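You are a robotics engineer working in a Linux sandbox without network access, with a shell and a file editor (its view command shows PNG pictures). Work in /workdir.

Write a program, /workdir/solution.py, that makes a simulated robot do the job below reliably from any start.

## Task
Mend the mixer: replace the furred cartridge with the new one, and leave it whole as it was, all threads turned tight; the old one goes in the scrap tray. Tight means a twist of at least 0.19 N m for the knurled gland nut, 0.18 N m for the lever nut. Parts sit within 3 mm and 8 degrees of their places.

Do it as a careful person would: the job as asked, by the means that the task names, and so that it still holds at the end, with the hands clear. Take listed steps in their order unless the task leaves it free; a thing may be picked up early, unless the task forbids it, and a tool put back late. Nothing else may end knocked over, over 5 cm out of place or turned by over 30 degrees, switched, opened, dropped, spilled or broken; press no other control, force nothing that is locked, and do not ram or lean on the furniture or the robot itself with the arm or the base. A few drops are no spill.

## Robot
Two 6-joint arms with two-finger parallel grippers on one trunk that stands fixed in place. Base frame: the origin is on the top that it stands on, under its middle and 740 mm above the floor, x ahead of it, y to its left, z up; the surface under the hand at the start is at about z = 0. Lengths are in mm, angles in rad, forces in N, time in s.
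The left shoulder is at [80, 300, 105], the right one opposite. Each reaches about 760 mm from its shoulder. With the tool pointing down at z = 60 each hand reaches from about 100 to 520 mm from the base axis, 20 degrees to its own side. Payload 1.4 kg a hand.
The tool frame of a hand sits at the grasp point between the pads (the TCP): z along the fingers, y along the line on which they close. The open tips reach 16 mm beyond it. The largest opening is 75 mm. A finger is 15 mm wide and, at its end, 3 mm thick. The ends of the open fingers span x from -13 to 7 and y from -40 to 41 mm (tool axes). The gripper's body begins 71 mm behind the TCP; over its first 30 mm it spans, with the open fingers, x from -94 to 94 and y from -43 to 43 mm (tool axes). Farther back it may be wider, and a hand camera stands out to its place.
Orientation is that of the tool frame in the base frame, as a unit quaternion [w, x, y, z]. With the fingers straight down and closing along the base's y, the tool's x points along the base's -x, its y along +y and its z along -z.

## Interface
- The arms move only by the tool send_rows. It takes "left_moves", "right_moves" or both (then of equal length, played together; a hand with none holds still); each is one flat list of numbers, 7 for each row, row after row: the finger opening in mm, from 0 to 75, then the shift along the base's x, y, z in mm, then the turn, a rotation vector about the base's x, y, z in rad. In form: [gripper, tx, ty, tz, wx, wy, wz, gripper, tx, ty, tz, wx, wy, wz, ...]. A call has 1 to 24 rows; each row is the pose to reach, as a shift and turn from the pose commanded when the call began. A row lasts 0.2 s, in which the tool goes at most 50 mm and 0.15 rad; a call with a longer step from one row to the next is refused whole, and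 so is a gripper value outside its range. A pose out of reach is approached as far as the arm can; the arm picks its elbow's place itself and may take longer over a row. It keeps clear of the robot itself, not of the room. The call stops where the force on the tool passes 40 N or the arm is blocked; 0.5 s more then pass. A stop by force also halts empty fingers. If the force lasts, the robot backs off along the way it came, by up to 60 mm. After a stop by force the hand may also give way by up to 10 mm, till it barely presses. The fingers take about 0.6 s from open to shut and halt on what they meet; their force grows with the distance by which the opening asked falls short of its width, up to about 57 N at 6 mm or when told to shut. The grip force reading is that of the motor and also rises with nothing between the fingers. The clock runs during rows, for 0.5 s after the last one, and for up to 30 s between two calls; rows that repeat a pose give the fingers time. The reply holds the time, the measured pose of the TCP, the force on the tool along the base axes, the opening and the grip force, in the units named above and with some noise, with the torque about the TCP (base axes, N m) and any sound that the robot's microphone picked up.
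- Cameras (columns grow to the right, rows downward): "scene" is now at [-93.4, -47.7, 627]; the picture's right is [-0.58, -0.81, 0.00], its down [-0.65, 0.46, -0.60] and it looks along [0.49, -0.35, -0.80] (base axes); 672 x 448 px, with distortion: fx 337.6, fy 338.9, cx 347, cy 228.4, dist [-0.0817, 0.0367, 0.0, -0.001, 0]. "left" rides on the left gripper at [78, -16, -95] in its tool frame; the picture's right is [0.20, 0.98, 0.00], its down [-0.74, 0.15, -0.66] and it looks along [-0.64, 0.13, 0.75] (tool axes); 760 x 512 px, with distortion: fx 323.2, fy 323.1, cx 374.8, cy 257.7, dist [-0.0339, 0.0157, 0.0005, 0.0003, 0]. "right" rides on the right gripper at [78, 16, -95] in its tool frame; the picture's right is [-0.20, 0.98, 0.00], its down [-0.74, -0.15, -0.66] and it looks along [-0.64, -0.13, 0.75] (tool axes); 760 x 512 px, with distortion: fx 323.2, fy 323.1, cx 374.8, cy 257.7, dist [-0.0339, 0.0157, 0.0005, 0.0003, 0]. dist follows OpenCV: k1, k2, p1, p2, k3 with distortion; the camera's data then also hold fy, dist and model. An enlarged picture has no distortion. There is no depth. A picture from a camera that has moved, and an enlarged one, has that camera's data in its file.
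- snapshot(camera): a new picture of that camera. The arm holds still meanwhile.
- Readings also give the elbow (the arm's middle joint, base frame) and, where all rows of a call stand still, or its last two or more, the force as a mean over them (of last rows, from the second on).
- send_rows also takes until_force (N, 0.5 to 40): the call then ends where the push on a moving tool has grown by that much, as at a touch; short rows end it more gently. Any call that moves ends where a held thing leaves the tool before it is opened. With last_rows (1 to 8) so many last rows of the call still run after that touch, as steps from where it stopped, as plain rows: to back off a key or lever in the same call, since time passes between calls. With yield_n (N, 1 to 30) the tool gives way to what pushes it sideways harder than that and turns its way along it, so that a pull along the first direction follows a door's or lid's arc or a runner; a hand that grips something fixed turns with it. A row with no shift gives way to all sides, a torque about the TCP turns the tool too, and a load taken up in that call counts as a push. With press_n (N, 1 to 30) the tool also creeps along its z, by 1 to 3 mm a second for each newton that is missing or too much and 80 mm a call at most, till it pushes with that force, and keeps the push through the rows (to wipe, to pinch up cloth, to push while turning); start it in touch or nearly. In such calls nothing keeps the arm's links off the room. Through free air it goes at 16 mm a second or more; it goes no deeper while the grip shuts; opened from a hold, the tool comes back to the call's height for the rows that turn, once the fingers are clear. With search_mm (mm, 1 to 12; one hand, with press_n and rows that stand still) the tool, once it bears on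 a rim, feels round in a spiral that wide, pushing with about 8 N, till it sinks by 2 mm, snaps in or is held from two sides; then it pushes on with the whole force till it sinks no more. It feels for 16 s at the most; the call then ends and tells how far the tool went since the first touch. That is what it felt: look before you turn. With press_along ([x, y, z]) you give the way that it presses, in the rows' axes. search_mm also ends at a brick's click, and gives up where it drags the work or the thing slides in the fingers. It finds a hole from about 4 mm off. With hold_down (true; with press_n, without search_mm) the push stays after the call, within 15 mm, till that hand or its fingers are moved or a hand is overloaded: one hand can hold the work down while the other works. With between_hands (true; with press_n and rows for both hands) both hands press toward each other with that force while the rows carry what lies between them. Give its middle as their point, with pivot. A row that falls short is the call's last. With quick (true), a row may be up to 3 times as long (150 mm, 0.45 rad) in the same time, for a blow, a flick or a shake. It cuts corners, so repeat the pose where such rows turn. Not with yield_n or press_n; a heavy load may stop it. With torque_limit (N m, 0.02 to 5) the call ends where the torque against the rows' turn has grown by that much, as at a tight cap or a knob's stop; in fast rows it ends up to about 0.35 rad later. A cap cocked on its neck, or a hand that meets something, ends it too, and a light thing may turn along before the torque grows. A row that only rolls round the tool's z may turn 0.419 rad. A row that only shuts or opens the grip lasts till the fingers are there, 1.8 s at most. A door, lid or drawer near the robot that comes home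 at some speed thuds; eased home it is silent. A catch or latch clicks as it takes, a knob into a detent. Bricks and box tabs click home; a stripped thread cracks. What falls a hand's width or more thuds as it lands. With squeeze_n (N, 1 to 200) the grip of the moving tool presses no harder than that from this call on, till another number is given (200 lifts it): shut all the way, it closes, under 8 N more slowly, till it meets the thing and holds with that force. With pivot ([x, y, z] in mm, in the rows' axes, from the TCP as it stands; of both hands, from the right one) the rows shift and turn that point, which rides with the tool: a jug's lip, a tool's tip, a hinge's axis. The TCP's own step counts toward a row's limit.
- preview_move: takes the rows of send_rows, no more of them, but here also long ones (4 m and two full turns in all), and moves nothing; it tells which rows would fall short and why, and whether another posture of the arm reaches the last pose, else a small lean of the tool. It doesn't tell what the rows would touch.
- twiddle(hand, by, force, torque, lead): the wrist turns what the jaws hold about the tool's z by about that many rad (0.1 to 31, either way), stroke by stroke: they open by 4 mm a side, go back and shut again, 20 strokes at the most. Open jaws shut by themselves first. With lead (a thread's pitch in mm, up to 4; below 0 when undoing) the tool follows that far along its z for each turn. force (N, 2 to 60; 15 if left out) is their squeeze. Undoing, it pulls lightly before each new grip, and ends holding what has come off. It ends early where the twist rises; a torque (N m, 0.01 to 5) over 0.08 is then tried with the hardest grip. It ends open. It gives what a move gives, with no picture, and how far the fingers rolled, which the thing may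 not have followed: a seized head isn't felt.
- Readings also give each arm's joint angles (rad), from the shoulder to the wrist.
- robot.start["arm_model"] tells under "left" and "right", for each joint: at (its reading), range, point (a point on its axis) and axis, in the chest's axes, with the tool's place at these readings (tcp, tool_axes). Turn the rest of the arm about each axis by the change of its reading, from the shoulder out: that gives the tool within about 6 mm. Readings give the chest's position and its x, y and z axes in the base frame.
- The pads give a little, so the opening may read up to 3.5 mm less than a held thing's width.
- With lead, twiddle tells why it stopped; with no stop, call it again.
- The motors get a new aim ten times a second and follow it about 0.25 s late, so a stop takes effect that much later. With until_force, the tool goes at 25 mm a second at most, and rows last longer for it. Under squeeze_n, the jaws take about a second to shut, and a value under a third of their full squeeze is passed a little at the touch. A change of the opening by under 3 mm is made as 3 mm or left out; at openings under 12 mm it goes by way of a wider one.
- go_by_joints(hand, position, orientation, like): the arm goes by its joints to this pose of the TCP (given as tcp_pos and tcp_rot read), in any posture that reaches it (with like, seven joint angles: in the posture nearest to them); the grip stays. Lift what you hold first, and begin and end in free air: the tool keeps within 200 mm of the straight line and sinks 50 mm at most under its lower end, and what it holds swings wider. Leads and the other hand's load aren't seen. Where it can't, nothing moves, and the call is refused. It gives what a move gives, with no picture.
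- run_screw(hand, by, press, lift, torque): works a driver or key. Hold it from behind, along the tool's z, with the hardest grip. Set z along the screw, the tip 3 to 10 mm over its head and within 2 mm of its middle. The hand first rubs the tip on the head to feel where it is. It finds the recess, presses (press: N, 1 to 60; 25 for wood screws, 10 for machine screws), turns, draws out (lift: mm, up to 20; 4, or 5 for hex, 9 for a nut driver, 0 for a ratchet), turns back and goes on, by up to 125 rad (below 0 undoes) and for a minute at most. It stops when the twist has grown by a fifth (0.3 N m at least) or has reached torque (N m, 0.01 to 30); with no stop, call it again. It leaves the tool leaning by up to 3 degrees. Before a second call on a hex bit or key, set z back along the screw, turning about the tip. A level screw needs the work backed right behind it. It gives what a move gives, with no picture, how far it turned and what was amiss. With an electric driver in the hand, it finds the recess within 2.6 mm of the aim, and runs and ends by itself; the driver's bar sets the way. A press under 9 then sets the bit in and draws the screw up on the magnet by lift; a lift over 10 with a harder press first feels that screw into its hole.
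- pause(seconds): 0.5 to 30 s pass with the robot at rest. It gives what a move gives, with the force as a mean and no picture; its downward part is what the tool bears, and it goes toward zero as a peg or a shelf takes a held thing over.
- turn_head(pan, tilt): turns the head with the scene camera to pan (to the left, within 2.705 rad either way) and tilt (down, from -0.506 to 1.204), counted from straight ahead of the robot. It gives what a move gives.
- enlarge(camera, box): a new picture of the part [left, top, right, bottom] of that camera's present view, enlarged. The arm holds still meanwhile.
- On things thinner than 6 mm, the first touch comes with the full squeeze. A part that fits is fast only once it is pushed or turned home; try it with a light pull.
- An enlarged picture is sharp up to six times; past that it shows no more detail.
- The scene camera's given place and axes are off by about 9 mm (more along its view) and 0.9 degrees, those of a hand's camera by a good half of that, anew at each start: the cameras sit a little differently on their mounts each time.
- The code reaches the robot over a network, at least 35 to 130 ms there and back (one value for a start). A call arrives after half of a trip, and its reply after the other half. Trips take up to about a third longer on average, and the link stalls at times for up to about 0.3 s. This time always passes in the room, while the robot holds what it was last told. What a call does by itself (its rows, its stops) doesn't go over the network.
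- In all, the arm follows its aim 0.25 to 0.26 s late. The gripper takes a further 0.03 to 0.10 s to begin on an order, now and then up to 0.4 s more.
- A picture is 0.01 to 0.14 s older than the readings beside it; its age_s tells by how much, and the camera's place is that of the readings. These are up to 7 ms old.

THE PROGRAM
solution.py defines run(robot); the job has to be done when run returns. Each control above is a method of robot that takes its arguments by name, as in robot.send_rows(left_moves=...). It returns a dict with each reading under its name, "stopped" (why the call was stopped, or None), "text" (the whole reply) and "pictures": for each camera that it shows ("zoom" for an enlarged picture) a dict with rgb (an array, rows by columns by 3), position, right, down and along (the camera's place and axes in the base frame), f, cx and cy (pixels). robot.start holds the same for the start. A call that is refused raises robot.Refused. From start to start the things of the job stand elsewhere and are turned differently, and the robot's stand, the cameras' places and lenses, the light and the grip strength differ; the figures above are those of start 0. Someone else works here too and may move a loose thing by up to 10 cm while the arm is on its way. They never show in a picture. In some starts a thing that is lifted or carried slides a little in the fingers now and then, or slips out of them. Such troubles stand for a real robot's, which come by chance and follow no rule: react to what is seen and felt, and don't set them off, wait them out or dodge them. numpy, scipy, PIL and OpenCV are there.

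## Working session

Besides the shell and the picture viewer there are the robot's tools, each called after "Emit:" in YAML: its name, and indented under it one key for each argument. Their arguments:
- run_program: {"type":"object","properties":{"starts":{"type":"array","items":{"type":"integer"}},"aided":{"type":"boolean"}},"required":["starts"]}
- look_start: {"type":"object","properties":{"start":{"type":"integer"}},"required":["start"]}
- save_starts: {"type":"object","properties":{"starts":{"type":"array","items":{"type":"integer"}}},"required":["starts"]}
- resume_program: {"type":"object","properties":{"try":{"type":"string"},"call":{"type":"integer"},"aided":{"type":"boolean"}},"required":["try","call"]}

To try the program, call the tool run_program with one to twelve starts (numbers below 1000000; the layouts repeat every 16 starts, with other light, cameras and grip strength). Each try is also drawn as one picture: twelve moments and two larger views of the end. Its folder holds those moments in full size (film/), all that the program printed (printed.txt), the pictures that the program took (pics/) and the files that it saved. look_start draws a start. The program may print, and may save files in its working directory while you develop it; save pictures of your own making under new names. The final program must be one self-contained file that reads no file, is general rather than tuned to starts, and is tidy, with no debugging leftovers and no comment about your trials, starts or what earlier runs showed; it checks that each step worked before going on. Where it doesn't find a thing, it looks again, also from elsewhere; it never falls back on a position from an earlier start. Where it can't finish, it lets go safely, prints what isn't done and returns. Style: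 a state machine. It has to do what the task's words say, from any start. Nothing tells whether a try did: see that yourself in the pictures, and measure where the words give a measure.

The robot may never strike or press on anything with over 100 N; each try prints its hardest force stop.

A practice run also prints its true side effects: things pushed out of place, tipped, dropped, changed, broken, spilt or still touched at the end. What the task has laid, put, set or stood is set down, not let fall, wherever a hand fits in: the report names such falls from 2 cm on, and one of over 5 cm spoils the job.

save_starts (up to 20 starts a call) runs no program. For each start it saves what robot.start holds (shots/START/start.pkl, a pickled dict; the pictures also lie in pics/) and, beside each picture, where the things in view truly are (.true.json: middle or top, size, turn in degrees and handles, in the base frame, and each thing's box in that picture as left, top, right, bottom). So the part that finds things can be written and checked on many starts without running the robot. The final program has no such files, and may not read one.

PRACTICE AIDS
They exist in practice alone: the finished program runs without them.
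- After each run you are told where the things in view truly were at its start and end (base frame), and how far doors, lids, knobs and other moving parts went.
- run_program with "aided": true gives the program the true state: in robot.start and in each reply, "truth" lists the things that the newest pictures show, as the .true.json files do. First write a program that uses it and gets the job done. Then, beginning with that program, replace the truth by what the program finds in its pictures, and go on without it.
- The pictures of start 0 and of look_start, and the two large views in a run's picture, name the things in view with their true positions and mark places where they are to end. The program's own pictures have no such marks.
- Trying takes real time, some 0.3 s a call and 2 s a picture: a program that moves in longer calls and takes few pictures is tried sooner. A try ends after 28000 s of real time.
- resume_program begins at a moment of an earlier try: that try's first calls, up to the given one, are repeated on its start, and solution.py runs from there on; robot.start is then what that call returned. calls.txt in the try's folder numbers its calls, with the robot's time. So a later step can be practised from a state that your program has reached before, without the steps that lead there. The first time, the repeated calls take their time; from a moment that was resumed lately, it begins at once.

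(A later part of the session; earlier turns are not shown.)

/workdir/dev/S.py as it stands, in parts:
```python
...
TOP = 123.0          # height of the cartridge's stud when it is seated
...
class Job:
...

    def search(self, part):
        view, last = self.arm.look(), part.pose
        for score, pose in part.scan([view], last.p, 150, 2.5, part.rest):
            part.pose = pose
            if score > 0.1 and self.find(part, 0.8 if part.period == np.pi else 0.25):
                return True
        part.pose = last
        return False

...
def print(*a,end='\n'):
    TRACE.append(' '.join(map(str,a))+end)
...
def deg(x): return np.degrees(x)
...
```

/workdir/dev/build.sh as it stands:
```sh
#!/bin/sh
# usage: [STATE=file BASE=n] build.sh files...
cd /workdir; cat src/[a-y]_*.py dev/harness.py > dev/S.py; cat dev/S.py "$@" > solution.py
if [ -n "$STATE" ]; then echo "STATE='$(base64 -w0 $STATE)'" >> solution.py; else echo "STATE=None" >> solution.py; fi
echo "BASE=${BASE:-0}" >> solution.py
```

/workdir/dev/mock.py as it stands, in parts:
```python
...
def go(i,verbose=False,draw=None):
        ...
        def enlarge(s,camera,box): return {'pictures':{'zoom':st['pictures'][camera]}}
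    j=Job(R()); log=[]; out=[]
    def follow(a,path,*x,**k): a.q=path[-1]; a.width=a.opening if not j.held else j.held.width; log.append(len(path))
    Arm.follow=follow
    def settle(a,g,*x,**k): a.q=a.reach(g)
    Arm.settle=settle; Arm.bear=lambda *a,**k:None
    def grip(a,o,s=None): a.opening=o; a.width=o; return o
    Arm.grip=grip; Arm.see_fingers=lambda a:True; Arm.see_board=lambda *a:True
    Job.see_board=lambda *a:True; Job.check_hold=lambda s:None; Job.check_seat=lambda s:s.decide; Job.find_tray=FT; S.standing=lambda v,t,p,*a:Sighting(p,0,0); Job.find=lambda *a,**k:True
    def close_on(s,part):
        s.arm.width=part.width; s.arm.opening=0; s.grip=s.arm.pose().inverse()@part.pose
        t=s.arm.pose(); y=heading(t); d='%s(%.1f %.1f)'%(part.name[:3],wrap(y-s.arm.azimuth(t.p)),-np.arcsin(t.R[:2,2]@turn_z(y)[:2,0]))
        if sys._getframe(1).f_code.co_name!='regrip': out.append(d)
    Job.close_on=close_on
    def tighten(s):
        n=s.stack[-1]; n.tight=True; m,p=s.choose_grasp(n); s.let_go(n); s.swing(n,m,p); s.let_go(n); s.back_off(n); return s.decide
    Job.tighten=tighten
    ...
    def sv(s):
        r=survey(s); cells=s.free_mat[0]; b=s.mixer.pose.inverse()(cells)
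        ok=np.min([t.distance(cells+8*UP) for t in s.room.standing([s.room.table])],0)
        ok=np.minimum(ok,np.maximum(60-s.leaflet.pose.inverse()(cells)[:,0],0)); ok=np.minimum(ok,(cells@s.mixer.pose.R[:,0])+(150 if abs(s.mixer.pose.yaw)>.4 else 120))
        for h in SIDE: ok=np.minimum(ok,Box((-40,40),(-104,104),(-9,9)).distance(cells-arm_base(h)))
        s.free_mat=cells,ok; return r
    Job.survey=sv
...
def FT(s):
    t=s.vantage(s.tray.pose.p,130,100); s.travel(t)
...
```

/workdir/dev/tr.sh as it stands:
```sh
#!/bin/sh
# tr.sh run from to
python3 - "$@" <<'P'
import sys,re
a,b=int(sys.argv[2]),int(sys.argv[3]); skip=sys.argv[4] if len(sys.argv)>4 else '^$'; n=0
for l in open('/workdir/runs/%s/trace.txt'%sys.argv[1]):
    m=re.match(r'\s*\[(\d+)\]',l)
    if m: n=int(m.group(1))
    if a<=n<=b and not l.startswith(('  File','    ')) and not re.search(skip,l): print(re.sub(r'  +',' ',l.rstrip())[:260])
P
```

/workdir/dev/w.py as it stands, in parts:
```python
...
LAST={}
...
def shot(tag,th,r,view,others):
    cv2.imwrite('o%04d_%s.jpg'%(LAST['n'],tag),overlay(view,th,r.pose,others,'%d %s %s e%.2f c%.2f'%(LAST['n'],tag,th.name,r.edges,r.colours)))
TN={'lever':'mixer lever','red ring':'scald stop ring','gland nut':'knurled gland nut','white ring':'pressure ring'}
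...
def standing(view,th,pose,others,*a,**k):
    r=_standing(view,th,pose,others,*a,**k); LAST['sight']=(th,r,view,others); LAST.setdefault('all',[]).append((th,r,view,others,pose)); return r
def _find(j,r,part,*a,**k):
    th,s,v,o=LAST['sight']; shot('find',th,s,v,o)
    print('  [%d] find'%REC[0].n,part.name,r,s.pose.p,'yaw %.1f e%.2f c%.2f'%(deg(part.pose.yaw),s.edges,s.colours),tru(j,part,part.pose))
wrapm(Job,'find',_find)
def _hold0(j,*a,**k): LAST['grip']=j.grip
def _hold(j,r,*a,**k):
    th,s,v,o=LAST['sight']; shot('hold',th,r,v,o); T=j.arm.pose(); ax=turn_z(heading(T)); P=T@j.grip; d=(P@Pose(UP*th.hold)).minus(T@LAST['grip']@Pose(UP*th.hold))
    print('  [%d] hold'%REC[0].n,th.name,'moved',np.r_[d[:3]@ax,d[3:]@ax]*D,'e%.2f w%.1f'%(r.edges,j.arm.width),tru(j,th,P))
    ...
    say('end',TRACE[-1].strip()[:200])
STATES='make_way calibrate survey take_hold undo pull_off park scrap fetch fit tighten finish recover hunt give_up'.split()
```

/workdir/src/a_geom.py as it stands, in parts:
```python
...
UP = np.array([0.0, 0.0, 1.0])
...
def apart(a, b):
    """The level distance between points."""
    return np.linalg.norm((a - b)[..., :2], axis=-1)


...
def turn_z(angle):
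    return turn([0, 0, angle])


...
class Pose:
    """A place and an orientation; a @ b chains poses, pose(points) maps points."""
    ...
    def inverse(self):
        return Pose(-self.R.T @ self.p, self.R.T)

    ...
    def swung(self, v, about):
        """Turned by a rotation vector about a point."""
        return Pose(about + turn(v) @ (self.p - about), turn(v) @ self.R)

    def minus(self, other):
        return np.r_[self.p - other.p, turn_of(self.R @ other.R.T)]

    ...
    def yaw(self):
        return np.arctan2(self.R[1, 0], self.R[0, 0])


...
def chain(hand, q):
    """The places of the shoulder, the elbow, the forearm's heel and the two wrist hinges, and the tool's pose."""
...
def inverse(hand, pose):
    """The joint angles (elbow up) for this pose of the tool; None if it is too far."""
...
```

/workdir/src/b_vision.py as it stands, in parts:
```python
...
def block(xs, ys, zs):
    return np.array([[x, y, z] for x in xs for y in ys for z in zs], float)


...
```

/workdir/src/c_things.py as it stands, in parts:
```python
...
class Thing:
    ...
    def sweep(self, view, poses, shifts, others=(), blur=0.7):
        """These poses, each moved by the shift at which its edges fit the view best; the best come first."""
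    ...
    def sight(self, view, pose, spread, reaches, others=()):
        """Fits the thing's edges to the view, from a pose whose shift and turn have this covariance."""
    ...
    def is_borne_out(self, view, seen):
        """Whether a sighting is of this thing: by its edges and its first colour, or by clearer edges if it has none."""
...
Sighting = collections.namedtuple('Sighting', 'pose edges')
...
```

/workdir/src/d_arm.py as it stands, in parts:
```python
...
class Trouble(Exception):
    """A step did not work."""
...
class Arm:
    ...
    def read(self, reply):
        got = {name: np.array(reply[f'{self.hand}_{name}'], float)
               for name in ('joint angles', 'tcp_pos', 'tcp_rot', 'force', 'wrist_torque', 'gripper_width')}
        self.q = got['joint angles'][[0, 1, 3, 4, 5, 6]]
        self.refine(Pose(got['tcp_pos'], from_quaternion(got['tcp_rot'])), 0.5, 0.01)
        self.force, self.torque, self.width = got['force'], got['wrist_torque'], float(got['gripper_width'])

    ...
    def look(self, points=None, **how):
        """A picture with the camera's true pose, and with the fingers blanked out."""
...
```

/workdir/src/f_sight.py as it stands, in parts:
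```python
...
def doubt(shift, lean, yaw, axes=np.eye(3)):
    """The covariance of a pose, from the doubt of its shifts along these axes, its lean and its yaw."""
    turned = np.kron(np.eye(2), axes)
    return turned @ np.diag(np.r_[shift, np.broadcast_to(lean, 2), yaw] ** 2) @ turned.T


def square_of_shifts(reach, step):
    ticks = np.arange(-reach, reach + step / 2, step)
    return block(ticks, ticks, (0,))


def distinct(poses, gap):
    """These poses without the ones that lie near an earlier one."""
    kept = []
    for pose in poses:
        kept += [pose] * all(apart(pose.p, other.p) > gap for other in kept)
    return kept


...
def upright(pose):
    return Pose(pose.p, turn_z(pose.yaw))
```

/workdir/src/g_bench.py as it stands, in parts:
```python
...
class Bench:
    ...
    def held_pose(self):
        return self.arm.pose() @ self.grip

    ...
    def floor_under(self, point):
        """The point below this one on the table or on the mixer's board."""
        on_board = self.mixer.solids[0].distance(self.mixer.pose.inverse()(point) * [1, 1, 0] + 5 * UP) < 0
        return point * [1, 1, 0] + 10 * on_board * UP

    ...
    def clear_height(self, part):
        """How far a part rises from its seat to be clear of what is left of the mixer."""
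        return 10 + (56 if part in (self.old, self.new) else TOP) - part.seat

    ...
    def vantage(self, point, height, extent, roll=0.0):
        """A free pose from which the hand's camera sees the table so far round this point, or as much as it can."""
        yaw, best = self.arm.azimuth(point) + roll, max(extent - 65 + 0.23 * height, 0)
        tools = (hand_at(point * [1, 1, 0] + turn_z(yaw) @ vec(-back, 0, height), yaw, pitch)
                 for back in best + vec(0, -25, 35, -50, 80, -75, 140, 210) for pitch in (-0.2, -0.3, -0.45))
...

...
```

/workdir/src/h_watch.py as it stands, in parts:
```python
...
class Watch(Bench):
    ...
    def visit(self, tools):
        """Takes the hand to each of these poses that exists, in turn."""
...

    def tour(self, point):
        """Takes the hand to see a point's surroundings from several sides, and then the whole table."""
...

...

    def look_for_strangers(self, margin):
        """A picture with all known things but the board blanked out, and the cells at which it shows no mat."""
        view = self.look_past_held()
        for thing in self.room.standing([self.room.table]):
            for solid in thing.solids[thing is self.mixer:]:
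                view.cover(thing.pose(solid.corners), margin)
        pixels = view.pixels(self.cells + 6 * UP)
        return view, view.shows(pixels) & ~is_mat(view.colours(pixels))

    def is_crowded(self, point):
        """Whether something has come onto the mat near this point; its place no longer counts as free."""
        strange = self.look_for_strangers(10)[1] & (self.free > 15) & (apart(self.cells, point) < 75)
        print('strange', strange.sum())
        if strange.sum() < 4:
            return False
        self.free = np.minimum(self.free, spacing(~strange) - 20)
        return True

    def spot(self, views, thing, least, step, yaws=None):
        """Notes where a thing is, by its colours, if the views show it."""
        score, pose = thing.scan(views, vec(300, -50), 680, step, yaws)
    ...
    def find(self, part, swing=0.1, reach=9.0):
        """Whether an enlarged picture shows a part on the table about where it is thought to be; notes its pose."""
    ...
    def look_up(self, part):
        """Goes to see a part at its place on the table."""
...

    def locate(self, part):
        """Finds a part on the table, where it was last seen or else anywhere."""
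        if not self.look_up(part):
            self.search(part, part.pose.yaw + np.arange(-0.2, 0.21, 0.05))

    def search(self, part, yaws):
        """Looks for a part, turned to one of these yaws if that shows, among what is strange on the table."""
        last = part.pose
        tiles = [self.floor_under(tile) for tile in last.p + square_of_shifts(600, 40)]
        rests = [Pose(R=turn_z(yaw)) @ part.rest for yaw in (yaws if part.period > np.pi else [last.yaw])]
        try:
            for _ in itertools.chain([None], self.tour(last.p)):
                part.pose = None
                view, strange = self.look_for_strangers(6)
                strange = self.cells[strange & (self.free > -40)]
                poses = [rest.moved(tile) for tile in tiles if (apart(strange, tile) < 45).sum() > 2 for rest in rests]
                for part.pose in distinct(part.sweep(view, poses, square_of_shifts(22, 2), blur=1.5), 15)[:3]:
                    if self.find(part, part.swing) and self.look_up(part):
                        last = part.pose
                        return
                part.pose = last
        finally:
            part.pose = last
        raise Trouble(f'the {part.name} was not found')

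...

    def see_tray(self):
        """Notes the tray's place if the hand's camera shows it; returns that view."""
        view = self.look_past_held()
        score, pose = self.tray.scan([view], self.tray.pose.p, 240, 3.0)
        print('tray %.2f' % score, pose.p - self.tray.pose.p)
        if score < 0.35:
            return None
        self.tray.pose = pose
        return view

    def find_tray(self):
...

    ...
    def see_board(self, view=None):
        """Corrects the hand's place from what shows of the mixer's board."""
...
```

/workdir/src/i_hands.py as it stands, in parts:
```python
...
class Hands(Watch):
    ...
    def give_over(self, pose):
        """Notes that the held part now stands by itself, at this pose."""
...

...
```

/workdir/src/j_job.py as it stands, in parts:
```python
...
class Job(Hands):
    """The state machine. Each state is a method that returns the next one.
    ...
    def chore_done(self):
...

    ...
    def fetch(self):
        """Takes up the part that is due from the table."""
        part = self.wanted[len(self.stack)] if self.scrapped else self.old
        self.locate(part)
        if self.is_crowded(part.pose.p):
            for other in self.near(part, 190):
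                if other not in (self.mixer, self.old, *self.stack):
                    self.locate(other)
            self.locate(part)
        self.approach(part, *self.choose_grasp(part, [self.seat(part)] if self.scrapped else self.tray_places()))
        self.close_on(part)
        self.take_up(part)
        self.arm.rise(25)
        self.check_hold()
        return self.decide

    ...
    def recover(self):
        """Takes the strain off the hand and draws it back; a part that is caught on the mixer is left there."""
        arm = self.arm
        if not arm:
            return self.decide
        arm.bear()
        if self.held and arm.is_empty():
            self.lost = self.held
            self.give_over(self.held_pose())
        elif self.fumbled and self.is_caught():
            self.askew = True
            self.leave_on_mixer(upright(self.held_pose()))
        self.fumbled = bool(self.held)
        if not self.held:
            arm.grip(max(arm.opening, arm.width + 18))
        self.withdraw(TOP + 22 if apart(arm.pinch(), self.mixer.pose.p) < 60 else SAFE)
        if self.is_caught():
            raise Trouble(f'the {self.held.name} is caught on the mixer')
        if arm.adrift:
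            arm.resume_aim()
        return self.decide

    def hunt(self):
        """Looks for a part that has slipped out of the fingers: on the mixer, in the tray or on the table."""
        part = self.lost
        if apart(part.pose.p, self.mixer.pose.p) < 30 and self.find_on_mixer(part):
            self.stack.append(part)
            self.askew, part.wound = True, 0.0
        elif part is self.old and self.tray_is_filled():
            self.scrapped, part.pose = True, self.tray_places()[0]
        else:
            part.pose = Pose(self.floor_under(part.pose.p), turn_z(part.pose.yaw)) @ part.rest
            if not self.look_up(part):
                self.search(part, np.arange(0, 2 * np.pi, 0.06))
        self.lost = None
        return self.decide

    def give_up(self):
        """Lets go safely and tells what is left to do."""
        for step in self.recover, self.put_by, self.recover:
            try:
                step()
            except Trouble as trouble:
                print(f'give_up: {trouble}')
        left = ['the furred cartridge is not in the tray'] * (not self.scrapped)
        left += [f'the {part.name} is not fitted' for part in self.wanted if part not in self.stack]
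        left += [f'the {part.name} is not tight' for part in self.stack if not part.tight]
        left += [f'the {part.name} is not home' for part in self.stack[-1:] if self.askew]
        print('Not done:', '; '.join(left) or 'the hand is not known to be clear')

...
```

```bash
cd /workdir && python3 - <<'E'
p='/workdir/src/h_watch.py'; s=open(p).read()
old=s[s.index("    def search(self"):s.index("    def see_tray")]
s=s.replace(old,'''    def candidates(self, part, yaws):
        """The poses, at these yaws, at which a part's edges best fit what is strange on the table."""
        view, strange = self.look_for_strangers(6, [part])
        strange = self.cells[strange & (self.free > -40)]
        tiles = [self.floor_under(tile) for tile in part.pose.p + square_of_shifts(600, 40) if (apart(strange, tile) < 45).sum() > 2]
        poses = [Pose(tile, turn_z(yaw)) @ part.rest for tile in tiles for yaw in yaws]
        return distinct(part.sweep(view, poses, square_of_shifts(22, 2), blur=1.5), 15)[:3]

    def search(self, part, swing):
        """Looks for a part all over the table; swing is the doubt of the lever's yaw."""
        last = part.pose
        yaws = last.yaw + np.arange(-swing, swing, 0.06) if part.period > np.pi else [last.yaw]
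        for _ in itertools.chain([None], self.tour(last.p)):
            for pose in self.candidates(part, yaws):
                part.pose = pose
                if self.find(part, part.swing) and self.look_up(part):
                    return
                part.pose = last
        raise Trouble(f'the {part.name} was not found')

    def find_on_mixer(self, part):
        """Whether a part that has slipped is caught on the mixer; notes its pose."""
        seat, rise = Pose(self.seat(part).p, turn_z(part.pose.yaw)), self.clear_height(part)
        leans = [seat.swung(lean, seat(UP * part.hold)) for lean in square_of_shifts(0.3, 0.1)]
        shifts, others = block((-1.5, 0, 1.5), (-1.5, 0, 1.5), np.arange(0, rise - 5)), [self.mixer, *self.stack]
        for _ in self.visit(self.vantage(seat.p, TOP + 35, 0, roll) for roll in (0, 0.8)):
            self.see_board()
            view = self.arm.look(seat(np.vstack([part.corners, part.corners + UP * rise])))
            for start in part.sweep(view, leans, shifts, others)[:3]:
                seen = part.sight(view, start, doubt((1.5, 1.5, 1.5), 0.04, 0.05), (1.5, 1, 0.6, 0.4), others)
                print('on mixer', '%.2f' % seen.edges, seen.pose.minus(seat))
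                if part.is_borne_out(view, seen):
                    part.pose = upright(seen.pose)
                    return True
        return False

''')
s=s.replace('''    def locate(self, part):
        """Finds a part on the table, where it was last seen or else anywhere."""
        if not self.look_up(part):
            self.search(part, part.pose.yaw + np.arange(-0.2, 0.21, 0.05))
''','''    def locate(self, part):
        """Finds a part on the table, where it was last seen or else anywhere."""
        if not (self.look_up(part) or self.search(part)):
            raise Trouble(f'the {part.name} was not found')
''')
s=s.replace('''    def search(self, part, swing):
        """Looks for a part all over the table; swing is the doubt of the lever's yaw."""
        last = part.pose
        yaws = last.yaw + np.arange(-swing, swing, 0.06) if part.period > np.pi else [last.yaw]
''','''    def search(self, part):
        """Whether a part can be found anywhere on the table; notes its pose."""
        last = part.pose
        yaws = np.arange(0, 2 * np.pi, 0.07) if part.period > np.pi else [last.yaw]
''')
s=s.replace('''                    return
                part.pose = last
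        raise Trouble(f'the {part.name} was not found')
''','''                    return True
                part.pose = last
        return False
''')
s=s.replace("def look_for_strangers(self, margin):","def look_for_strangers(self, margin, but=()):").replace("self.room.standing([self.room.table]):\n            for solid","self.room.standing([self.room.table, *but]):\n            for solid")
open(p,'w').write(s)
p='/workdir/src/j_job.py'; s=open(p).read()
s=s.replace('''            self.lost = self.held
            self.give_over(self.held_pose())
''','''            self.lost, last = self.held, self.held_pose()
            self.give_over(Pose(self.floor_under(last.p), turn_z(last.yaw)) @ self.lost.rest)
''')
s=s.replace('''            part.pose = Pose(self.floor_under(part.pose.p), turn_z(part.pose.yaw)) @ part.rest
            if not self.look_up(part):
                self.search(part, np.arange(0, 2 * np.pi, 0.06))
''','''            self.locate(part)
''')
s=s.replace("for step in self.recover, self.put_by, self.recover:","for step in self.recover, self.put_by, self.recover, self.put_by:")
open(p,'w').write(s)
p='/workdir/dev/w.py'; s=open(p).read()
s=s.replace("'%d %s %s e%.2f c%.2f'%(LAST['n'],tag,th.name,r.edges,r.colours)","'%d %s %s e%.2f'%(LAST['n'],tag,th.name,r.edges)")
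s=s.replace("'yaw %.1f e%.2f c%.2f'%(deg(part.pose.yaw),s.edges,s.colours)","'yaw %.1f e%.2f c0'%(deg(part.pose.yaw),s.edges)")
s=s.replace("def _hold0(j,*a,**k): LAST['grip']=j.grip","def _hold0(j,*a,**k): LAST['grip']=j.grip; LAST['all']=[]")
s=s.replace("""    th,s,v,o=LAST['sight']; shot('hold',th,r,v,o);""","""    th,r,v,o,_=max(LAST['all'],key=lambda x:x[1].edges); shot('hold',th,r,v,o);""")
s=s.replace("finish recover hunt give_up","finish recover hunt give_up check_tray")
open(p,'w').write(s)
p='/workdir/dev/mock.py'; s=open(p).read()
s=s.replace("Job.check_hold=lambda s:None; Job.check_seat=lambda s:s.decide; Job.find_tray=FT; S.standing=lambda v,t,p,*a:Sighting(p,0,0)","Job.check_hold=lambda s:True; Job.check_seat=lambda s:s.chore_done(); Job.see_tray=lambda s:True; Job.is_crowded=lambda *a:False; Job.tray_is_filled=lambda s:s.find_tray(); S.standing=lambda v,t,p,*a:Sighting(p,0)")
s=s.replace("cells=s.free_mat[0]; b=s.mixer.pose.inverse()(cells)","cells=s.cells").replace("(cells)[:,0]","(cells)[...,0]").replace("s.free_mat=cells,ok;","s.free=ok;")
open(p,'w').write(s)
E
dev/build.sh dev/w.py && time python3 dev/mock.py 2>&1 | cut -c1-330
```

```text
0 right 3.4s lev(-0.0 -0.2) arc3.6 ->(384,-120) lev(-0.8 -0.2) ->(151,91) chr(-0.0 -0.2) ->(396,-192) red(-0.0 -0.2) ->(372,-60) gla(-0.0 -0.2) arc3.8 ->(252,84) whi(-0.0 -0.2) ->(360,-432) fur(-0.0 -0.2) ->(318,-307) new(0.2 -0.2) whi(-0.0 -0.2) gla(-0.0 -0.2) red(-1.4 -0.2) chr(-0.0 -0.2) lev(-0.0 -0.2) lev(0.2 -0.2)
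1 left 5.1s lev(-0.0 -0.2) arc3.2 ->(240,96) lev(0.5 -0.2) ->(404,339) chr(-0.0 -0.2) ->(156,48) red(-0.0 -0.2) ->(360,276) gla(-0.0 -0.2) arc3.8 ->(432,276) whi(-0.0 -0.2) ->(264,144) fur(-0.0 -0.8) ->(330,-190) new(0.2 -0.2) whi(1.0 -0.2) gla(-1.0 -0.2) red(-1.2 -0.2) chr(-0.0 -0.2) lev(-0.0 -0.2) lev(-0.8 -0.1)
2 right 4.9s lev(-0.0 -0.3) arc2.2 ->(144,-36) lev(-0.4 -0.2) ->(249,-83) chr(-0.0 -0.3) ->(324,-24) red(-0.0 -0.2) ->(192,-60) gla(-0.0 -0.3) arc3.6 ->(324,-264) whi(-0.0 -0.2) ->(120,24) fur(-0.0 -0.2) ->(403,-148) new(-0.0 -0.3) whi(-0.0 -0.2) gla(-0.0 -0.2) red(-1.0 -0.2) chr(0.0 -0.3) lev(0.0 -0.3) lev(-0.0 -0.3)
3 right 3.9s lev(0.0 -0.2) arc3.6 ->(168,-60) lev(-0.6 -0.2) ->(190,91) chr(0.0 -0.2) ->(264,36) red(0.0 -0.2) ->(408,-108) gla(0.0 -0.2) arc3.8 ->(180,-132) whi(0.0 -0.2) ->(396,-252) fur(0.0 -0.2) ->(376,-364) new(-0.0 -0.2) whi(0.4 -0.2) gla(-0.2 -0.2) red(-1.0 -0.2) chr(-0.0 -0.2) lev(-0.0 -0.2) lev(-0.0 -0.2)
4 right 3.4s lev(0.0 -0.2) arc3.4 ->(384,-108) lev(-0.5 -0.2) ->(255,52) chr(-0.0 -0.2) ->(336,-360) red(0.0 -0.2) ->(144,-36) gla(-0.0 -0.2) arc4.0 ->(300,-24) whi(-0.0 -0.2) ->(156,60) fur(-0.0 -0.2) ->(230,-490) new(-0.0 -0.2) whi(-0.0 -0.2) gla(0.0 -0.2) red(-0.0 -0.2) chr(-0.0 -0.2) lev(-0.0 -0.2) lev(-0.4 -0.2)
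5 right 5.2s lev(-0.0 -0.3) arc2.4 ->(144,-48) lev(-0.5 -0.2) ->(342,-192) chr(-0.0 -0.3) ->(216,-96) red(-0.0 -0.2) ->(120,12) gla(-0.0 -0.2) arc3.8 ->(288,-144) whi(-0.0 -0.2) ->(324,-288) fur(-0.0 -0.2) ->(373,-47) new(-0.0 -0.5) whi(-0.0 -0.2) gla(-1.6 -0.2) red(-0.2 -0.2) chr(0.0 -0.3) lev(-0.0 -0.3) lev(0.2 -0.2)
6 left 4.8s lev(-0.0 -0.2) arc3.4 ->(348,312) lev(0.5 -0.2) ->(451,417) chr(-0.0 -0.2) ->(444,312) red(-0.0 -0.2) ->(228,108) gla(-0.0 -0.2) arc3.8 ->(300,396) whi(-0.0 -0.2) ->(132,48) fur(-0.0 -0.6) ->(312,-172) new(-0.0 -0.2) whi(-0.0 -0.2) gla(-0.0 -0.2) red(-0.0 -0.2) chr(-0.0 -0.2) lev(0.0 -0.2) lev(-0.0 -0.2)
7 left 4.6s lev(0.0 -0.2) arc3.2 ->(228,96) lev(0.5 -0.2) ->(380,340) chr(0.0 -0.2) ->(216,0) red(0.0 -0.2) ->(432,276) gla(0.0 -0.2) arc3.8 ->(348,276) whi(0.0 -0.2) ->(144,72) fur(-0.0 -0.6) ->(312,-172) new(-0.0 -0.2) whi(-0.0 -0.2) gla(-1.0 -0.2) red(-0.0 -0.2) chr(-0.0 -0.2) lev(-0.0 -0.2) lev(-0.8 -0.1)
8 right 8.5s lev(-0.0 -0.3) arc2.4 ->(324,-36) lev(-0.4 -0.2) ->(238,-107) chr(-0.0 -0.3) ->(180,-72) red(-0.0 -0.2) ->(276,-60) gla(-0.0 -0.2) arc3.8 ->(324,-264) whi(-0.0 -0.2) ->(384,24) fur(-0.0 -0.2) ->(403,-148) new(1.8 -0.4) whi(-0.0 -0.2) gla(-0.0 -0.2) red(0.0 -0.2) chr(0.2 -0.3) lev(0.0 -0.2) lev(-0.0 -0.2)
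9 right 4.0s lev(0.0 -0.2) arc3.4 ->(192,-72) lev(-0.6 -0.2) ->(190,79) chr(0.0 -0.2) ->(444,-168) red(0.0 -0.2) ->(264,36) gla(0.0 -0.2) arc3.8 ->(132,-36) whi(0.0 -0.2) ->(216,-12) fur(0.0 -0.2) ->(412,-309) new(-0.6 -0.2) whi(-1.0 -0.2) gla(0.0 -0.2) red(-0.0 -0.2) chr(-0.0 -0.2) lev(0.0 -0.2) lev(0.4 -0.2)
10 right 3.9s lev(-0.0 -0.2) arc3.6 ->(132,-48) lev(-0.7 -0.2) ->(177,91) chr(-0.0 -0.2) ->(372,-108) red(-0.0 -0.2) ->(252,36) gla(-0.0 -0.2) arc3.8 ->(384,-348) whi(-0.0 -0.2) ->(360,-204) fur(-0.0 -0.2) ->(230,-440) new(0.0 -0.2) whi(-0.4 -0.1) gla(-0.0 -0.2) red(0.0 -0.2) chr(0.4 -0.2) lev(-0.0 -0.2) lev(-0.0 -0.2)
11 right 4.8s lev(-0.0 -0.2) arc2.2 ->(156,-60) lev(-0.4 -0.2) ->(275,-84) chr(0.0 -0.3) ->(324,-276) red(-0.0 -0.2) ->(132,0) gla(-0.0 -0.2) arc3.8 ->(276,-192) whi(-0.0 -0.2) ->(204,-84) fur(-0.0 -0.2) ->(403,-148) new(0.2 -0.2) whi(1.2 -0.2) gla(0.8 -0.2) red(-0.2 -0.3) chr(-0.0 -0.3) lev(0.0 -0.2) lev(-0.0 -0.3)
12 right 4.7s lev(0.0 -0.2) arc2.4 ->(240,-108) lev(-0.2 -0.2) ->(329,-178) chr(0.0 -0.3) ->(384,-108) red(0.0 -0.2) ->(216,-60) gla(0.0 -0.2) arc3.8 ->(132,108) whi(0.0 -0.2) ->(336,-276) fur(0.0 -0.2) ->(474,-219) new(-0.0 -0.2) whi(-0.0 -0.2) gla(-0.0 -0.2) red(0.2 -0.3) chr(-0.0 -0.3) lev(-0.0 -0.2) lev(-1.2 -0.2)
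13 right 4.2s lev(-0.0 -0.2) arc3.6 ->(312,-24) lev(-0.4 -0.2) ->(192,18) chr(-0.0 -0.2) ->(420,-156) red(-0.0 -0.2) ->(408,-252) gla(-0.0 -0.2) arc3.8 ->(252,-48) whi(-0.0 -0.2) ->(180,-120) fur(-0.0 -0.2) ->(280,-490) new(-0.0 -0.2) whi(-0.0 -0.2) gla(-0.0 -0.2) red(0.2 -0.3) chr(-0.4 -0.2) lev(-0.0 -0.2) lev(0.0 -0.2)
14 right 4.6s lev(-0.0 -0.3) arc2.4 ->(144,-48) lev(-0.5 -0.2) ->(251,-108) chr(-0.0 -0.3) ->(312,-192) red(-0.0 -0.2) ->(120,12) gla(-0.0 -0.2) arc3.8 ->(408,-156) whi(-0.0 -0.2) ->(204,-72) fur(-0.0 -0.2) ->(347,-21) new(-0.0 -0.4) whi(1.0 -0.3) gla(0.0 -0.2) red(-0.2 -0.2) chr(-0.0 -0.3) lev(0.0 -0.3) lev(0.2 -0.2)
15 right 3.9s lev(-0.0 -0.2) arc3.6 ->(384,-204) lev(-0.7 -0.2) ->(190,91) chr(-0.0 -0.2) ->(264,24) red(-0.0 -0.2) ->(132,-48) gla(-0.0 -0.2) arc3.8 ->(384,-288) whi(-0.0 -0.2) ->(396,-384) fur(-0.0 -0.2) ->(252,-315) new(-0.0 -0.2) whi(-0.0 -0.2) gla(-0.0 -0.2) red(-0.0 -0.2) chr(-0.0 -0.2) lev(0.0 -0.2) lev(0.2 -0.2)
real	1m14.835s
user	1m13.889s
sys	0m1.058s
```

Emit:
run_program:
  starts: [112,113,114,115,116,117,118,119,120,121,122,123]
  aided: true

```text
start 112: the program ran to its end; ended at 533 s after 331 calls; force stops 0; side effects: none; picture: runs/028_start112/film.png
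truly, at the start (base frame, mm): new cartridge middle [136.0, -95.0, 45.0], turned -165.0 degrees; chrome sleeve middle [250.0, -80.0, 69.0], turned -90.0 degrees; mixer lever middle [222.0, -80.0, 108.0], turned -90.0 degrees; lever nut middle [250.0, -80.0, 124.0], turned -90.0 degrees; scrap tray top [318.0, -307.0, 4.0], turned 112.0 degrees; scrap tray middle [318.0, -307.0, 13.0], turned 112.0 degrees; leaflet middle [544.0, -32.0, 133.0], turned -84.0 degrees
truly, at the end (base frame, mm): new cartridge middle [136.0, -95.0, 45.0], turned -165.0 degrees; scald stop ring middle [363.0, -41.0, 5.0], turned -177.0 degrees; mixer lever middle [136.0, 64.0, 8.0], turned -10.0 degrees; knurled gland nut middle [232.0, 88.0, 19.0], turned -2.0 degrees; furred cartridge middle [322.0, -308.0, 49.0], turned -141.0 degrees; scrap tray middle [318.0, -307.0, 13.0], turned 112.0 degrees; leaflet middle [544.0, -32.0, 133.0], turned -84.0 degrees
[271] TROUBLE the new cartridge is not where it was ['_run_module_as_main', '_run_code', 'fetch', 'approach']
[282] TROUBLE the new cartridge is not where it was ['_run_module_as_main', '_run_code', 'fetch', 'approach']
[293] TROUBLE the new cartridge is not where it was ['_run_module_as_main', '_run_code', 'fetch', 'approach']
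[304] TROUBLE the new cartridge is not where it was ['_run_module_as_main', '_run_code', 'fetch', 'approach']
[315] TROUBLE the new cartridge is not where it was ['_run_module_as_main', '_run_code', 'fetch', 'approach']
[326] TROUBLE the new cartridge is not where it was ['_run_module_as_main', '_run_code', 'fetch', 'approach']
end Not done: the new cartridge is not fitted; the white ring is not fitted; the gland nut is not fitted; the red ring is not fitted; the chrome sleeve is not fitted; the lever is not fitted; the lever nu

start 113: the program ran to its end; ended at 1227 s after 819 calls; force stops 0; side effects: none; picture: runs/028_start113/film.png
truly, at the start (base frame, mm): new cartridge middle [270.0, -25.0, 45.0], turned 147.0 degrees; chrome sleeve middle [350.0, 120.0, 69.0], turned -90.0 degrees; mixer lever middle [322.0, 120.0, 108.0], turned -90.0 degrees; lever nut middle [350.0, 120.0, 124.0], turned -90.0 degrees; scrap tray top [330.0, -190.0, 4.0], turned -90.0 degrees; scrap tray middle [330.0, -190.0, 13.0], turned -90.0 degrees; leaflet middle [647.0, 132.0, 133.0], turned -84.0 degrees; body wash bottle middle [135.0, -460.0, 52.0], turned -81.0 degrees
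truly, at the end (base frame, mm): chrome sleeve middle [351.0, 120.0, 69.0], turned -89.0 degrees; mixer lever middle [322.0, 121.0, 108.0], turned -94.0 degrees; lever nut middle [350.0, 120.0, 124.0], turned -163.0 degrees; furred cartridge middle [340.0, -204.0, 49.0], turned -142.0 degrees; scrap tray top [330.0, -190.0, 4.0], turned -90.0 degrees; scrap tray middle [330.0, -190.0, 13.0], turned -90.0 degrees; leaflet middle [647.0, 132.0, 133.0], turned -84.0 degrees
end The mixer is mended.

start 114: the program ran to its end; ended at 1304 s after 878 calls; force stops 0; side effects: none; picture: runs/028_start114/film.png
truly, at the start (base frame, mm): new cartridge middle [475.0, -62.0, 45.0], turned -152.0 degrees; chrome sleeve middle [198.0, 85.0, 69.0], turned -45.0 degrees; mixer lever middle [178.0, 65.0, 108.0], turned -45.0 degrees; lever nut middle [198.0, 85.0, 124.0], turned -45.0 degrees; scrap tray top [403.0, -148.0, 4.0], turned -45.0 degrees; scrap tray middle [403.0, -148.0, 13.0], turned -45.0 degrees; body wash bottle middle [456.0, -477.0, 52.0], turned -36.0 degrees; leaflet middle [325.0, 336.0, 133.0], turned -53.0 degrees
truly, at the end (base frame, mm): chrome sleeve middle [199.0, 85.0, 69.0], turned -45.0 degrees; mixer lever middle [177.0, 65.0, 108.0], turned -48.0 degrees; lever nut middle [198.0, 85.0, 124.0], turned -106.0 degrees; furred cartridge middle [401.0, -153.0, 49.0], turned -93.0 degrees; scrap tray top [403.0, -148.0, 4.0], turned -45.0 degrees; scrap tray middle [403.0, -148.0, 13.0], turned -45.0 degrees; leaflet middle [325.0, 336.0, 133.0], turned -53.0 degrees; body wash bottle middle [456.0, -477.0, 52.0], turned -36.0 degrees
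   [405] stopped in row 18 (right hand): the held thing left the tool; the commanded pose is now the measured one
[405] TROUBLE stopped in row 18 (right hand): the held thing left the tool; the commanded pose is now th ['_run_code', 'start_thread', 'screw', 'follow', 'send']
end The mixer is mended.

start 115: the program ran to its end; ended at 1150 s after 798 calls; force stops 0; side effects: none; picture: runs/028_start115/film.png
truly, at the start (base frame, mm): new cartridge middle [460.0, -189.0, 45.0], turned -152.0 degrees; chrome sleeve middle [300.0, -130.0, 69.0], turned -90.0 degrees; mixer lever middle [272.0, -130.0, 108.0], turned -90.0 degrees; lever nut middle [300.0, -130.0, 124.0], turned -90.0 degrees; scrap tray top [376.0, -364.0, 4.0], turned 61.0 degrees; scrap tray middle [376.0, -364.0, 13.0], turned 61.0 degrees; leaflet middle [616.0, -116.0, 133.0], turned -91.0 degrees
truly, at the end (base frame, mm): chrome sleeve middle [300.0, -130.0, 69.0], turned -90.0 degrees; mixer lever middle [271.0, -129.0, 108.0], turned -94.0 degrees; lever nut middle [300.0, -130.0, 124.0], turned -158.0 degrees; furred cartridge middle [375.0, -370.0, 49.0], turned -138.0 degrees; scrap tray top [376.0, -364.0, 4.0], turned 61.0 degrees; scrap tray middle [376.0, -364.0, 13.0], turned 61.0 degrees; leaflet middle [616.0, -116.0, 133.0], turned -91.0 degrees
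   [381] stopped in row 19 (right hand): the held thing left the tool; the commanded pose is now the measured one
[381] TROUBLE stopped in row 19 (right hand): the held thing left the tool; the commanded pose is now th ['_run_code', 'start_thread', 'screw', 'follow', 'send']
end The mixer is mended.

start 116: the program ran to its end; ended at 1188 s after 807 calls; force stops 0; side effects: none; picture: runs/028_start116/film.png
truly, at the start (base frame, mm): new cartridge middle [358.0, -217.0, 45.0], turned 134.0 degrees; chrome sleeve middle [250.0, -180.0, 69.0], turned -90.0 degrees; mixer lever middle [222.0, -180.0, 108.0], turned -90.0 degrees; lever nut middle [250.0, -180.0, 124.0], turned -90.0 degrees; leaflet middle [546.0, -182.0, 133.0], turned -93.0 degrees; scrap tray middle [230.0, -490.0, 13.0], turned -90.0 degrees
truly, at the end (base frame, mm): chrome sleeve middle [251.0, -180.0, 69.0], turned -92.0 degrees; mixer lever middle [222.0, -179.0, 108.0], turned -94.0 degrees; lever nut middle [250.0, -180.0, 124.0], turned -145.0 degrees; furred cartridge middle [233.0, -498.0, 49.0], turned -169.0 degrees; scrap tray top [230.0, -490.0, 4.0], turned -90.0 degrees; scrap tray middle [230.0, -490.0, 13.0], turned -90.0 degrees; leaflet middle [546.0, -182.0, 133.0], turned -93.0 degrees
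   [645] stopped in row 14 (right hand): the held thing left the tool; the commanded pose is now the measured one
[645] TROUBLE stopped in row 14 (right hand): the held thing left the tool; the commanded pose is now th ['_run_code', 'start_thread', 'screw', 'follow', 'send']
end The mixer is mended.

start 117: the program ran to its end; ended at 1284 s after 907 calls; force stops 0; side effects: none; picture: runs/028_start117/film.png
truly, at the start (base frame, mm): new cartridge middle [311.0, 151.0, 45.0], turned 117.0 degrees; chrome sleeve middle [198.0, 85.0, 69.0], turned -45.0 degrees; mixer lever middle [178.0, 65.0, 108.0], turned -45.0 degrees; lever nut middle [198.0, 85.0, 124.0], turned -45.0 degrees; scrap tray top [373.0, -47.0, 4.0], turned -21.0 degrees; leaflet middle [317.0, 373.0, 133.0], turned -40.0 degrees; body wash bottle middle [456.0, -477.0, 52.0], turned -36.0 degrees; scrap tray middle [373.0, -47.0, 13.0], turned -21.0 degrees
truly, at the end (base frame, mm): new cartridge middle [198.0, 85.0, 78.0], turned 132.0 degrees; chrome sleeve middle [198.0, 85.0, 69.0], turned -46.0 degrees; mixer lever middle [177.0, 66.0, 108.0], turned -49.0 degrees; lever nut middle [198.0, 85.0, 124.0], turned -118.0 degrees; furred cartridge middle [376.0, -56.0, 49.0], turned -79.0 degrees; scrap tray top [373.0, -47.0, 4.0], turned -21.0 degrees; scrap tray middle [373.0, -47.0, 13.0], turned -21.0 degrees; leaflet middle [317.0, 373.0, 133.0], turned -40.0 degrees; body wash bottle middle [456.0, -477.0, 52.0], turned -36.0 degrees
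[321] TROUBLE the new cartridge is not where it was ['_run_module_as_main', '_run_code', 'fetch', 'approach']
[417] TROUBLE the gland nut, as it is held, cannot be brought to its place ['_run_module_as_main', '_run_code', 'fit', 'place_for']
end The mixer is mended.

start 118: the program ran to its end; ended at 1004 s after 770 calls; force stops 0; side effects: none; picture: runs/028_start118/film.png
truly, at the start (base frame, mm): new cartridge middle [236.0, 4.0, 45.0], turned 140.0 degrees; chrome sleeve middle [350.0, 120.0, 69.0], turned -90.0 degrees; mixer lever middle [322.0, 120.0, 108.0], turned -90.0 degrees; lever nut middle [350.0, 120.0, 124.0], turned -90.0 degrees; scrap tray top [330.0, -190.0, 4.0], turned -90.0 degrees; scrap tray middle [330.0, -190.0, 13.0], turned -90.0 degrees; body wash bottle middle [135.0, -460.0, 52.0], turned -81.0 degrees; leaflet middle [606.0, 35.0, 133.0], turned -78.0 degrees
truly, at the end (base frame, mm): new cartridge middle [350.0, 120.0, 79.0], turned 90.0 degrees; scald stop ring middle [350.0, 120.0, 90.0], turned -89.0 degrees; chrome sleeve middle [426.0, 284.0, 29.0], turned 2.0 degrees; mixer lever middle [434.0, 370.0, 8.0], turned -79.0 degrees; knurled gland nut middle [350.0, 120.0, 67.0], turned -14.0 degrees; lever nut middle [346.0, 284.0, 8.0], turned 9.0 degrees; furred cartridge middle [318.0, -182.0, 49.0], turned -121.0 degrees; scrap tray top [330.0, -190.0, 4.0], turned -90.0 degrees; scrap tray middle [330.0, -190.0, 13.0], turned -90.0 degrees; body wash bottle middle [135.0, -460.0, 52.0], turned -81.0 degrees
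   [575] stopped in row 9 (left hand): the held thing left the tool; the commanded pose is now the measured one
[575] TROUBLE stopped in row 9 (left hand): the held thing left the tool; the commanded pose is now the  ['withdraw', 'rise', 'slide', 'follow', 'send']
[614] TROUBLE the chrome sleeve was not found ['_run_module_as_main', '_run_code', 'hunt', 'locate']
[652] TROUBLE the chrome sleeve was not found ['_run_module_as_main', '_run_code', 'hunt', 'locate']
[690] TROUBLE the chrome sleeve was not found ['_run_module_as_main', '_run_code', 'hunt', 'locate']
[728] TROUBLE the chrome sleeve was not found ['_run_module_as_main', '_run_code', 'hunt', 'locate']
[766] TROUBLE the chrome sleeve was not found ['_run_module_as_main', '_run_code', 'hunt', 'locate']
end Not done: the chrome sleeve is not fitted; the lever is not fitted; the lever nut is not fitted

start 119: the program ran to its end; ended at 1195 s after 808 calls; force stops 0; side effects: none; picture: runs/028_start119/film.png
truly, at the start (base frame, mm): new cartridge middle [347.0, -49.0, 45.0], turned 117.0 degrees; chrome sleeve middle [350.0, 120.0, 69.0], turned -90.0 degrees; mixer lever middle [322.0, 120.0, 108.0], turned -90.0 degrees; lever nut middle [350.0, 120.0, 124.0], turned -90.0 degrees; scrap tray top [330.0, -190.0, 4.0], turned -90.0 degrees; scrap tray middle [330.0, -190.0, 13.0], turned -90.0 degrees; body wash bottle middle [135.0, -460.0, 52.0], turned -81.0 degrees; leaflet middle [606.0, -11.0, 133.0], turned -100.0 degrees
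truly, at the end (base frame, mm): chrome sleeve middle [350.0, 121.0, 69.0], turned -88.0 degrees; mixer lever middle [322.0, 121.0, 108.0], turned -94.0 degrees; lever nut middle [350.0, 120.0, 124.0], turned -148.0 degrees; furred cartridge middle [317.0, -181.0, 49.0], turned -131.0 degrees; scrap tray top [330.0, -190.0, 4.0], turned -90.0 degrees; scrap tray middle [330.0, -190.0, 13.0], turned -90.0 degrees
end The mixer is mended.

start 120: the program ran to its end; ended at 669 s after 455 calls; force stops 0; side effects: none; picture: runs/028_start120/film.png
truly, at the start (base frame, mm): new cartridge middle [115.0, 2.0, 45.0], turned 21.0 degrees; chrome sleeve middle [198.0, 85.0, 69.0], turned -45.0 degrees; mixer lever middle [178.0, 65.0, 108.0], turned -45.0 degrees; lever nut middle [198.0, 85.0, 124.0], turned -45.0 degrees; scrap tray top [403.0, -148.0, 4.0], turned -45.0 degrees; leaflet middle [339.0, 332.0, 133.0], turned -33.0 degrees; scrap tray middle [403.0, -148.0, 13.0], turned -45.0 degrees; body wash bottle middle [456.0, -477.0, 52.0], turned -36.0 degrees
truly, at the end (base frame, mm): new cartridge middle [115.0, 2.0, 45.0], turned 21.0 degrees; pressure ring middle [393.0, -286.0, 17.0], turned -71.0 degrees; scald stop ring middle [195.0, -65.0, 5.0], turned -32.0 degrees; chrome sleeve middle [375.0, 22.0, 29.0], turned -69.0 degrees; mixer lever middle [221.0, -122.0, 8.0], turned -43.0 degrees; knurled gland nut middle [270.0, -215.0, 19.0], turned -37.0 degrees; lever nut middle [302.0, -41.0, 8.0], turned 11.0 degrees; furred cartridge middle [391.0, -287.0, 17.0], turned -71.0 degrees; scrap tray top [403.0, -148.0, 4.0], turned -45.0 degrees; body wash bottle middle [456.0, -477.0, 52.0], turned -36.0 degrees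; scrap tray middle [403.0, -148.0, 13.0], turned -45.0 degrees; leaflet middle [339.0, 332.0, 133.0], turned -33.0 degrees
   [273] stopped in row 6 (right hand): the held thing left the tool; the commanded pose is now the measured one
[273] TROUBLE stopped in row 6 (right hand): the held thing left the tool; the commanded pose is now the ['_run_code', 'lift_clear', 'slide', 'follow', 'send']
   [285] stopped in row 6 (right hand): the held thing left the tool; the commanded pose is now the measured one
[285] TROUBLE stopped in row 6 (right hand): the held thing left the tool; the commanded pose is now the ['park', 'set_down', 'slide', 'follow', 'send']
[328] TROUBLE the white ring was not found ['_run_module_as_main', '_run_code', 'hunt', 'locate']
[369] TROUBLE the white ring was not found ['_run_module_as_main', '_run_code', 'hunt', 'locate']
[410] TROUBLE the white ring was not found ['_run_module_as_main', '_run_code', 'hunt', 'locate']
[451] TROUBLE the white ring was not found ['_run_module_as_main', '_run_code', 'hunt', 'locate']
end Not done: the furred cartridge is not in the tray; the new cartridge is not fitted; the white ring is not fitted; the gland nut is not fitted; the red ring is not fitted; the chrome sleeve is not fitt

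start 121: the program ran to its end; ended at 1160 s after 772 calls; force stops 0; side effects: none; picture: runs/028_start121/film.png
truly, at the start (base frame, mm): new cartridge middle [189.0, -193.0, 45.0], turned -153.0 degrees; chrome sleeve middle [300.0, -130.0, 69.0], turned -90.0 degrees; mixer lever middle [272.0, -130.0, 108.0], turned -90.0 degrees; lever nut middle [300.0, -130.0, 124.0], turned -90.0 degrees; scrap tray top [412.0, -309.0, 4.0], turned 103.0 degrees; scrap tray middle [412.0, -309.0, 13.0], turned 103.0 degrees; leaflet middle [607.0, -98.0, 133.0], turned -87.0 degrees
truly, at the end (base frame, mm): chrome sleeve middle [300.0, -130.0, 69.0], turned -90.0 degrees; mixer lever middle [271.0, -129.0, 108.0], turned -94.0 degrees; lever nut middle [300.0, -130.0, 124.0], turned -159.0 degrees; furred cartridge middle [409.0, -310.0, 49.0], turned -126.0 degrees; scrap tray top [412.0, -309.0, 4.0], turned 103.0 degrees; scrap tray middle [412.0, -309.0, 13.0], turned 103.0 degrees; leaflet middle [607.0, -98.0, 133.0], turned -87.0 degrees
   [243] stopped in row 16 (right hand): the held thing left the tool; the commanded pose is now the measured one
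[243] TROUBLE stopped in row 16 (right hand): the held thing left the tool; the commanded pose is now th ['_run_code', 'park', 'travel', 'follow', 'send']
end The mixer is mended.

start 122: the program ran to its end; ended at 277 s after 240 calls; force stops 0; side effects: none; picture: runs/028_start122/film.png
truly, at the start (base frame, mm): new cartridge middle [290.0, -265.0, 45.0], turned 26.0 degrees; chrome sleeve middle [250.0, -130.0, 69.0], turned -90.0 degrees; mixer lever middle [222.0, -130.0, 108.0], turned -90.0 degrees; lever nut middle [250.0, -130.0, 124.0], turned -90.0 degrees; scrap tray middle [230.0, -440.0, 13.0], turned -90.0 degrees; leaflet middle [532.0, -68.0, 133.0], turned -98.0 degrees
truly, at the end (base frame, mm): new cartridge middle [290.0, -265.0, 45.0], turned 26.0 degrees; chrome sleeve middle [250.0, -130.0, 69.0], turned -90.0 degrees; mixer lever middle [222.0, -130.0, 108.0], turned -89.0 degrees; lever nut middle [198.0, 33.0, 13.0], turned 80.0 degrees; scrap tray top [230.0, -440.0, 4.0], turned -90.0 degrees; scrap tray middle [230.0, -440.0, 13.0], turned -90.0 degrees; body wash bottle middle [35.0, -710.0, 52.0], turned -81.0 degrees
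   [80] stopped in row 6 (right hand): the held thing left the tool; the commanded pose is now the measured one
[80] TROUBLE stopped in row 6 (right hand): the held thing left the tool; the commanded pose is now the ['park', 'set_down', 'slide', 'follow', 'send']
[112] TROUBLE the lever nut was not found ['_run_module_as_main', '_run_code', 'hunt', 'locate']
[143] TROUBLE the lever nut was not found ['_run_module_as_main', '_run_code', 'hunt', 'locate']
[174] TROUBLE the lever nut was not found ['_run_module_as_main', '_run_code', 'hunt', 'locate']
[205] TROUBLE the lever nut was not found ['_run_module_as_main', '_run_code', 'hunt', 'locate']
[236] TROUBLE the lever nut was not found ['_run_module_as_main', '_run_code', 'hunt', 'locate']
end Not done: the furred cartridge is not in the tray; the new cartridge is not fitted; the lever nut is not fitted

start 123: the program ran to its end; ended at 1310 s after 896 calls; force stops 0; side effects: none; picture: runs/028_start123/film.png
truly, at the start (base frame, mm): new cartridge middle [344.0, 11.0, 45.0], turned 168.0 degrees; chrome sleeve middle [198.0, 85.0, 69.0], turned -45.0 degrees; mixer lever middle [178.0, 65.0, 108.0], turned -45.0 degrees; lever nut middle [198.0, 85.0, 124.0], turned -45.0 degrees; scrap tray top [403.0, -148.0, 4.0], turned -45.0 degrees; leaflet middle [391.0, 330.0, 133.0], turned -46.0 degrees; scrap tray middle [403.0, -148.0, 13.0], turned -45.0 degrees; body wash bottle middle [456.0, -477.0, 52.0], turned -36.0 degrees
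truly, at the end (base frame, mm): new cartridge middle [198.0, 84.0, 78.0], turned 132.0 degrees; chrome sleeve middle [198.0, 85.0, 69.0], turned -46.0 degrees; mixer lever middle [177.0, 66.0, 108.0], turned -49.0 degrees; lever nut middle [198.0, 85.0, 124.0], turned -104.0 degrees; furred cartridge middle [402.0, -156.0, 49.0], turned -92.0 degrees; scrap tray top [403.0, -148.0, 4.0], turned -45.0 degrees; leaflet middle [391.0, 330.0, 133.0], turned -46.0 degrees; scrap tray middle [403.0, -148.0, 13.0], turned -45.0 degrees; body wash bottle middle [456.0, -477.0, 52.0], turned -36.0 degrees
   [433] stopped in row 17 (right hand): the held thing left the tool; the commanded pose is now the measured one
[433] TROUBLE stopped in row 17 (right hand): the held thing left the tool; the commanded pose is now th ['_run_code', 'start_thread', 'screw', 'follow', 'send']
end The mixer is mended.
```

```bash
cd /workdir && cp -r src dev/src_v4 && dev/tr.sh 028_start112 255 283 'settle|TRUTH' | cut -c1-200; ls runs/028_start112 | grep -E '^o02[67]'
```

```text
 [255] hold furred cartridge moved [-0.33 0.05 0.38 0.04 -0.4 -0.12] e0.61 w22.9 TRUE d[-1.63 -7.29 -1.26] yaw -0.2 tilt 1
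 [260] grip 44 -> 43.8 [ 319.2 -309.96 51.24] F [-0.6 -0.3 0.7] T [-0.02 0. 0. ]
[261] 444s == check_tray []
tray 0.97 [-3. 3. 0.]
filled 0.32
[263] 446s == fetch []
ribs 0.004 -1
 [265] find new cartridge True [134.92 -87.29 2.66] yaw 104.5 e0.81 c0 TRUE d[-0.84 1.1 2.16] yaw -0.1 tilt 0
strange 0
ribs 0.005 2
 [268] find new cartridge True [134.11 -86.76 2.43] yaw 104.4 e0.79 c0 TRUE d[-1.69 1.6 1.93] yaw -0.2 tilt 0
 [271] find new cartridge False [134.58 -86.84 2.1 ] yaw 104.4 e0.72 c0 TRUE d[-1.69 1.6 1.93] yaw -0.2 tilt 0
[271] TROUBLE the new cartridge is not where it was ['_run_module_as_main', '_run_code', 'fetch', 'approach']
fetch: the new cartridge is not where it was
[271] 457s == recover []
 [273] grip 62 -> 62.6 [133.86 -87.44 52.27] F [-1.4 0.1 0. ] T [ 0.03 -0.02 -0.04]
[274] 461s == fetch []
ribs 0.003 2
 [276] find new cartridge True [136.88 -87.84 3.1 ] yaw 104.1 e0.82 c0 TRUE d[0.95 0.5 2.6 ] yaw -0.5 tilt 0
strange 0
ribs 0.004 2
 [279] find new cartridge True [134.44 -86.82 2.54] yaw 104.4 e0.77 c0 TRUE d[-1.4 1.47 2.04] yaw -0.2 tilt 0
 [282] find new cartridge False [134.49 -86.89 2.37] yaw 104.4 e0.69 c0 TRUE d[-1.4 1.47 2.04] yaw -0.2 tilt 0
[282] TROUBLE the new cartridge is not where it was ['_run_module_as_main', '_run_code', 'fetch', 'approach']
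fetch: the new cartridge is not where it was
[282] 471s == recover []
o0265_find.jpg
o0268_find.jpg
o0271_find.jpg
o0276_find.jpg
o0279_find.jpg
```

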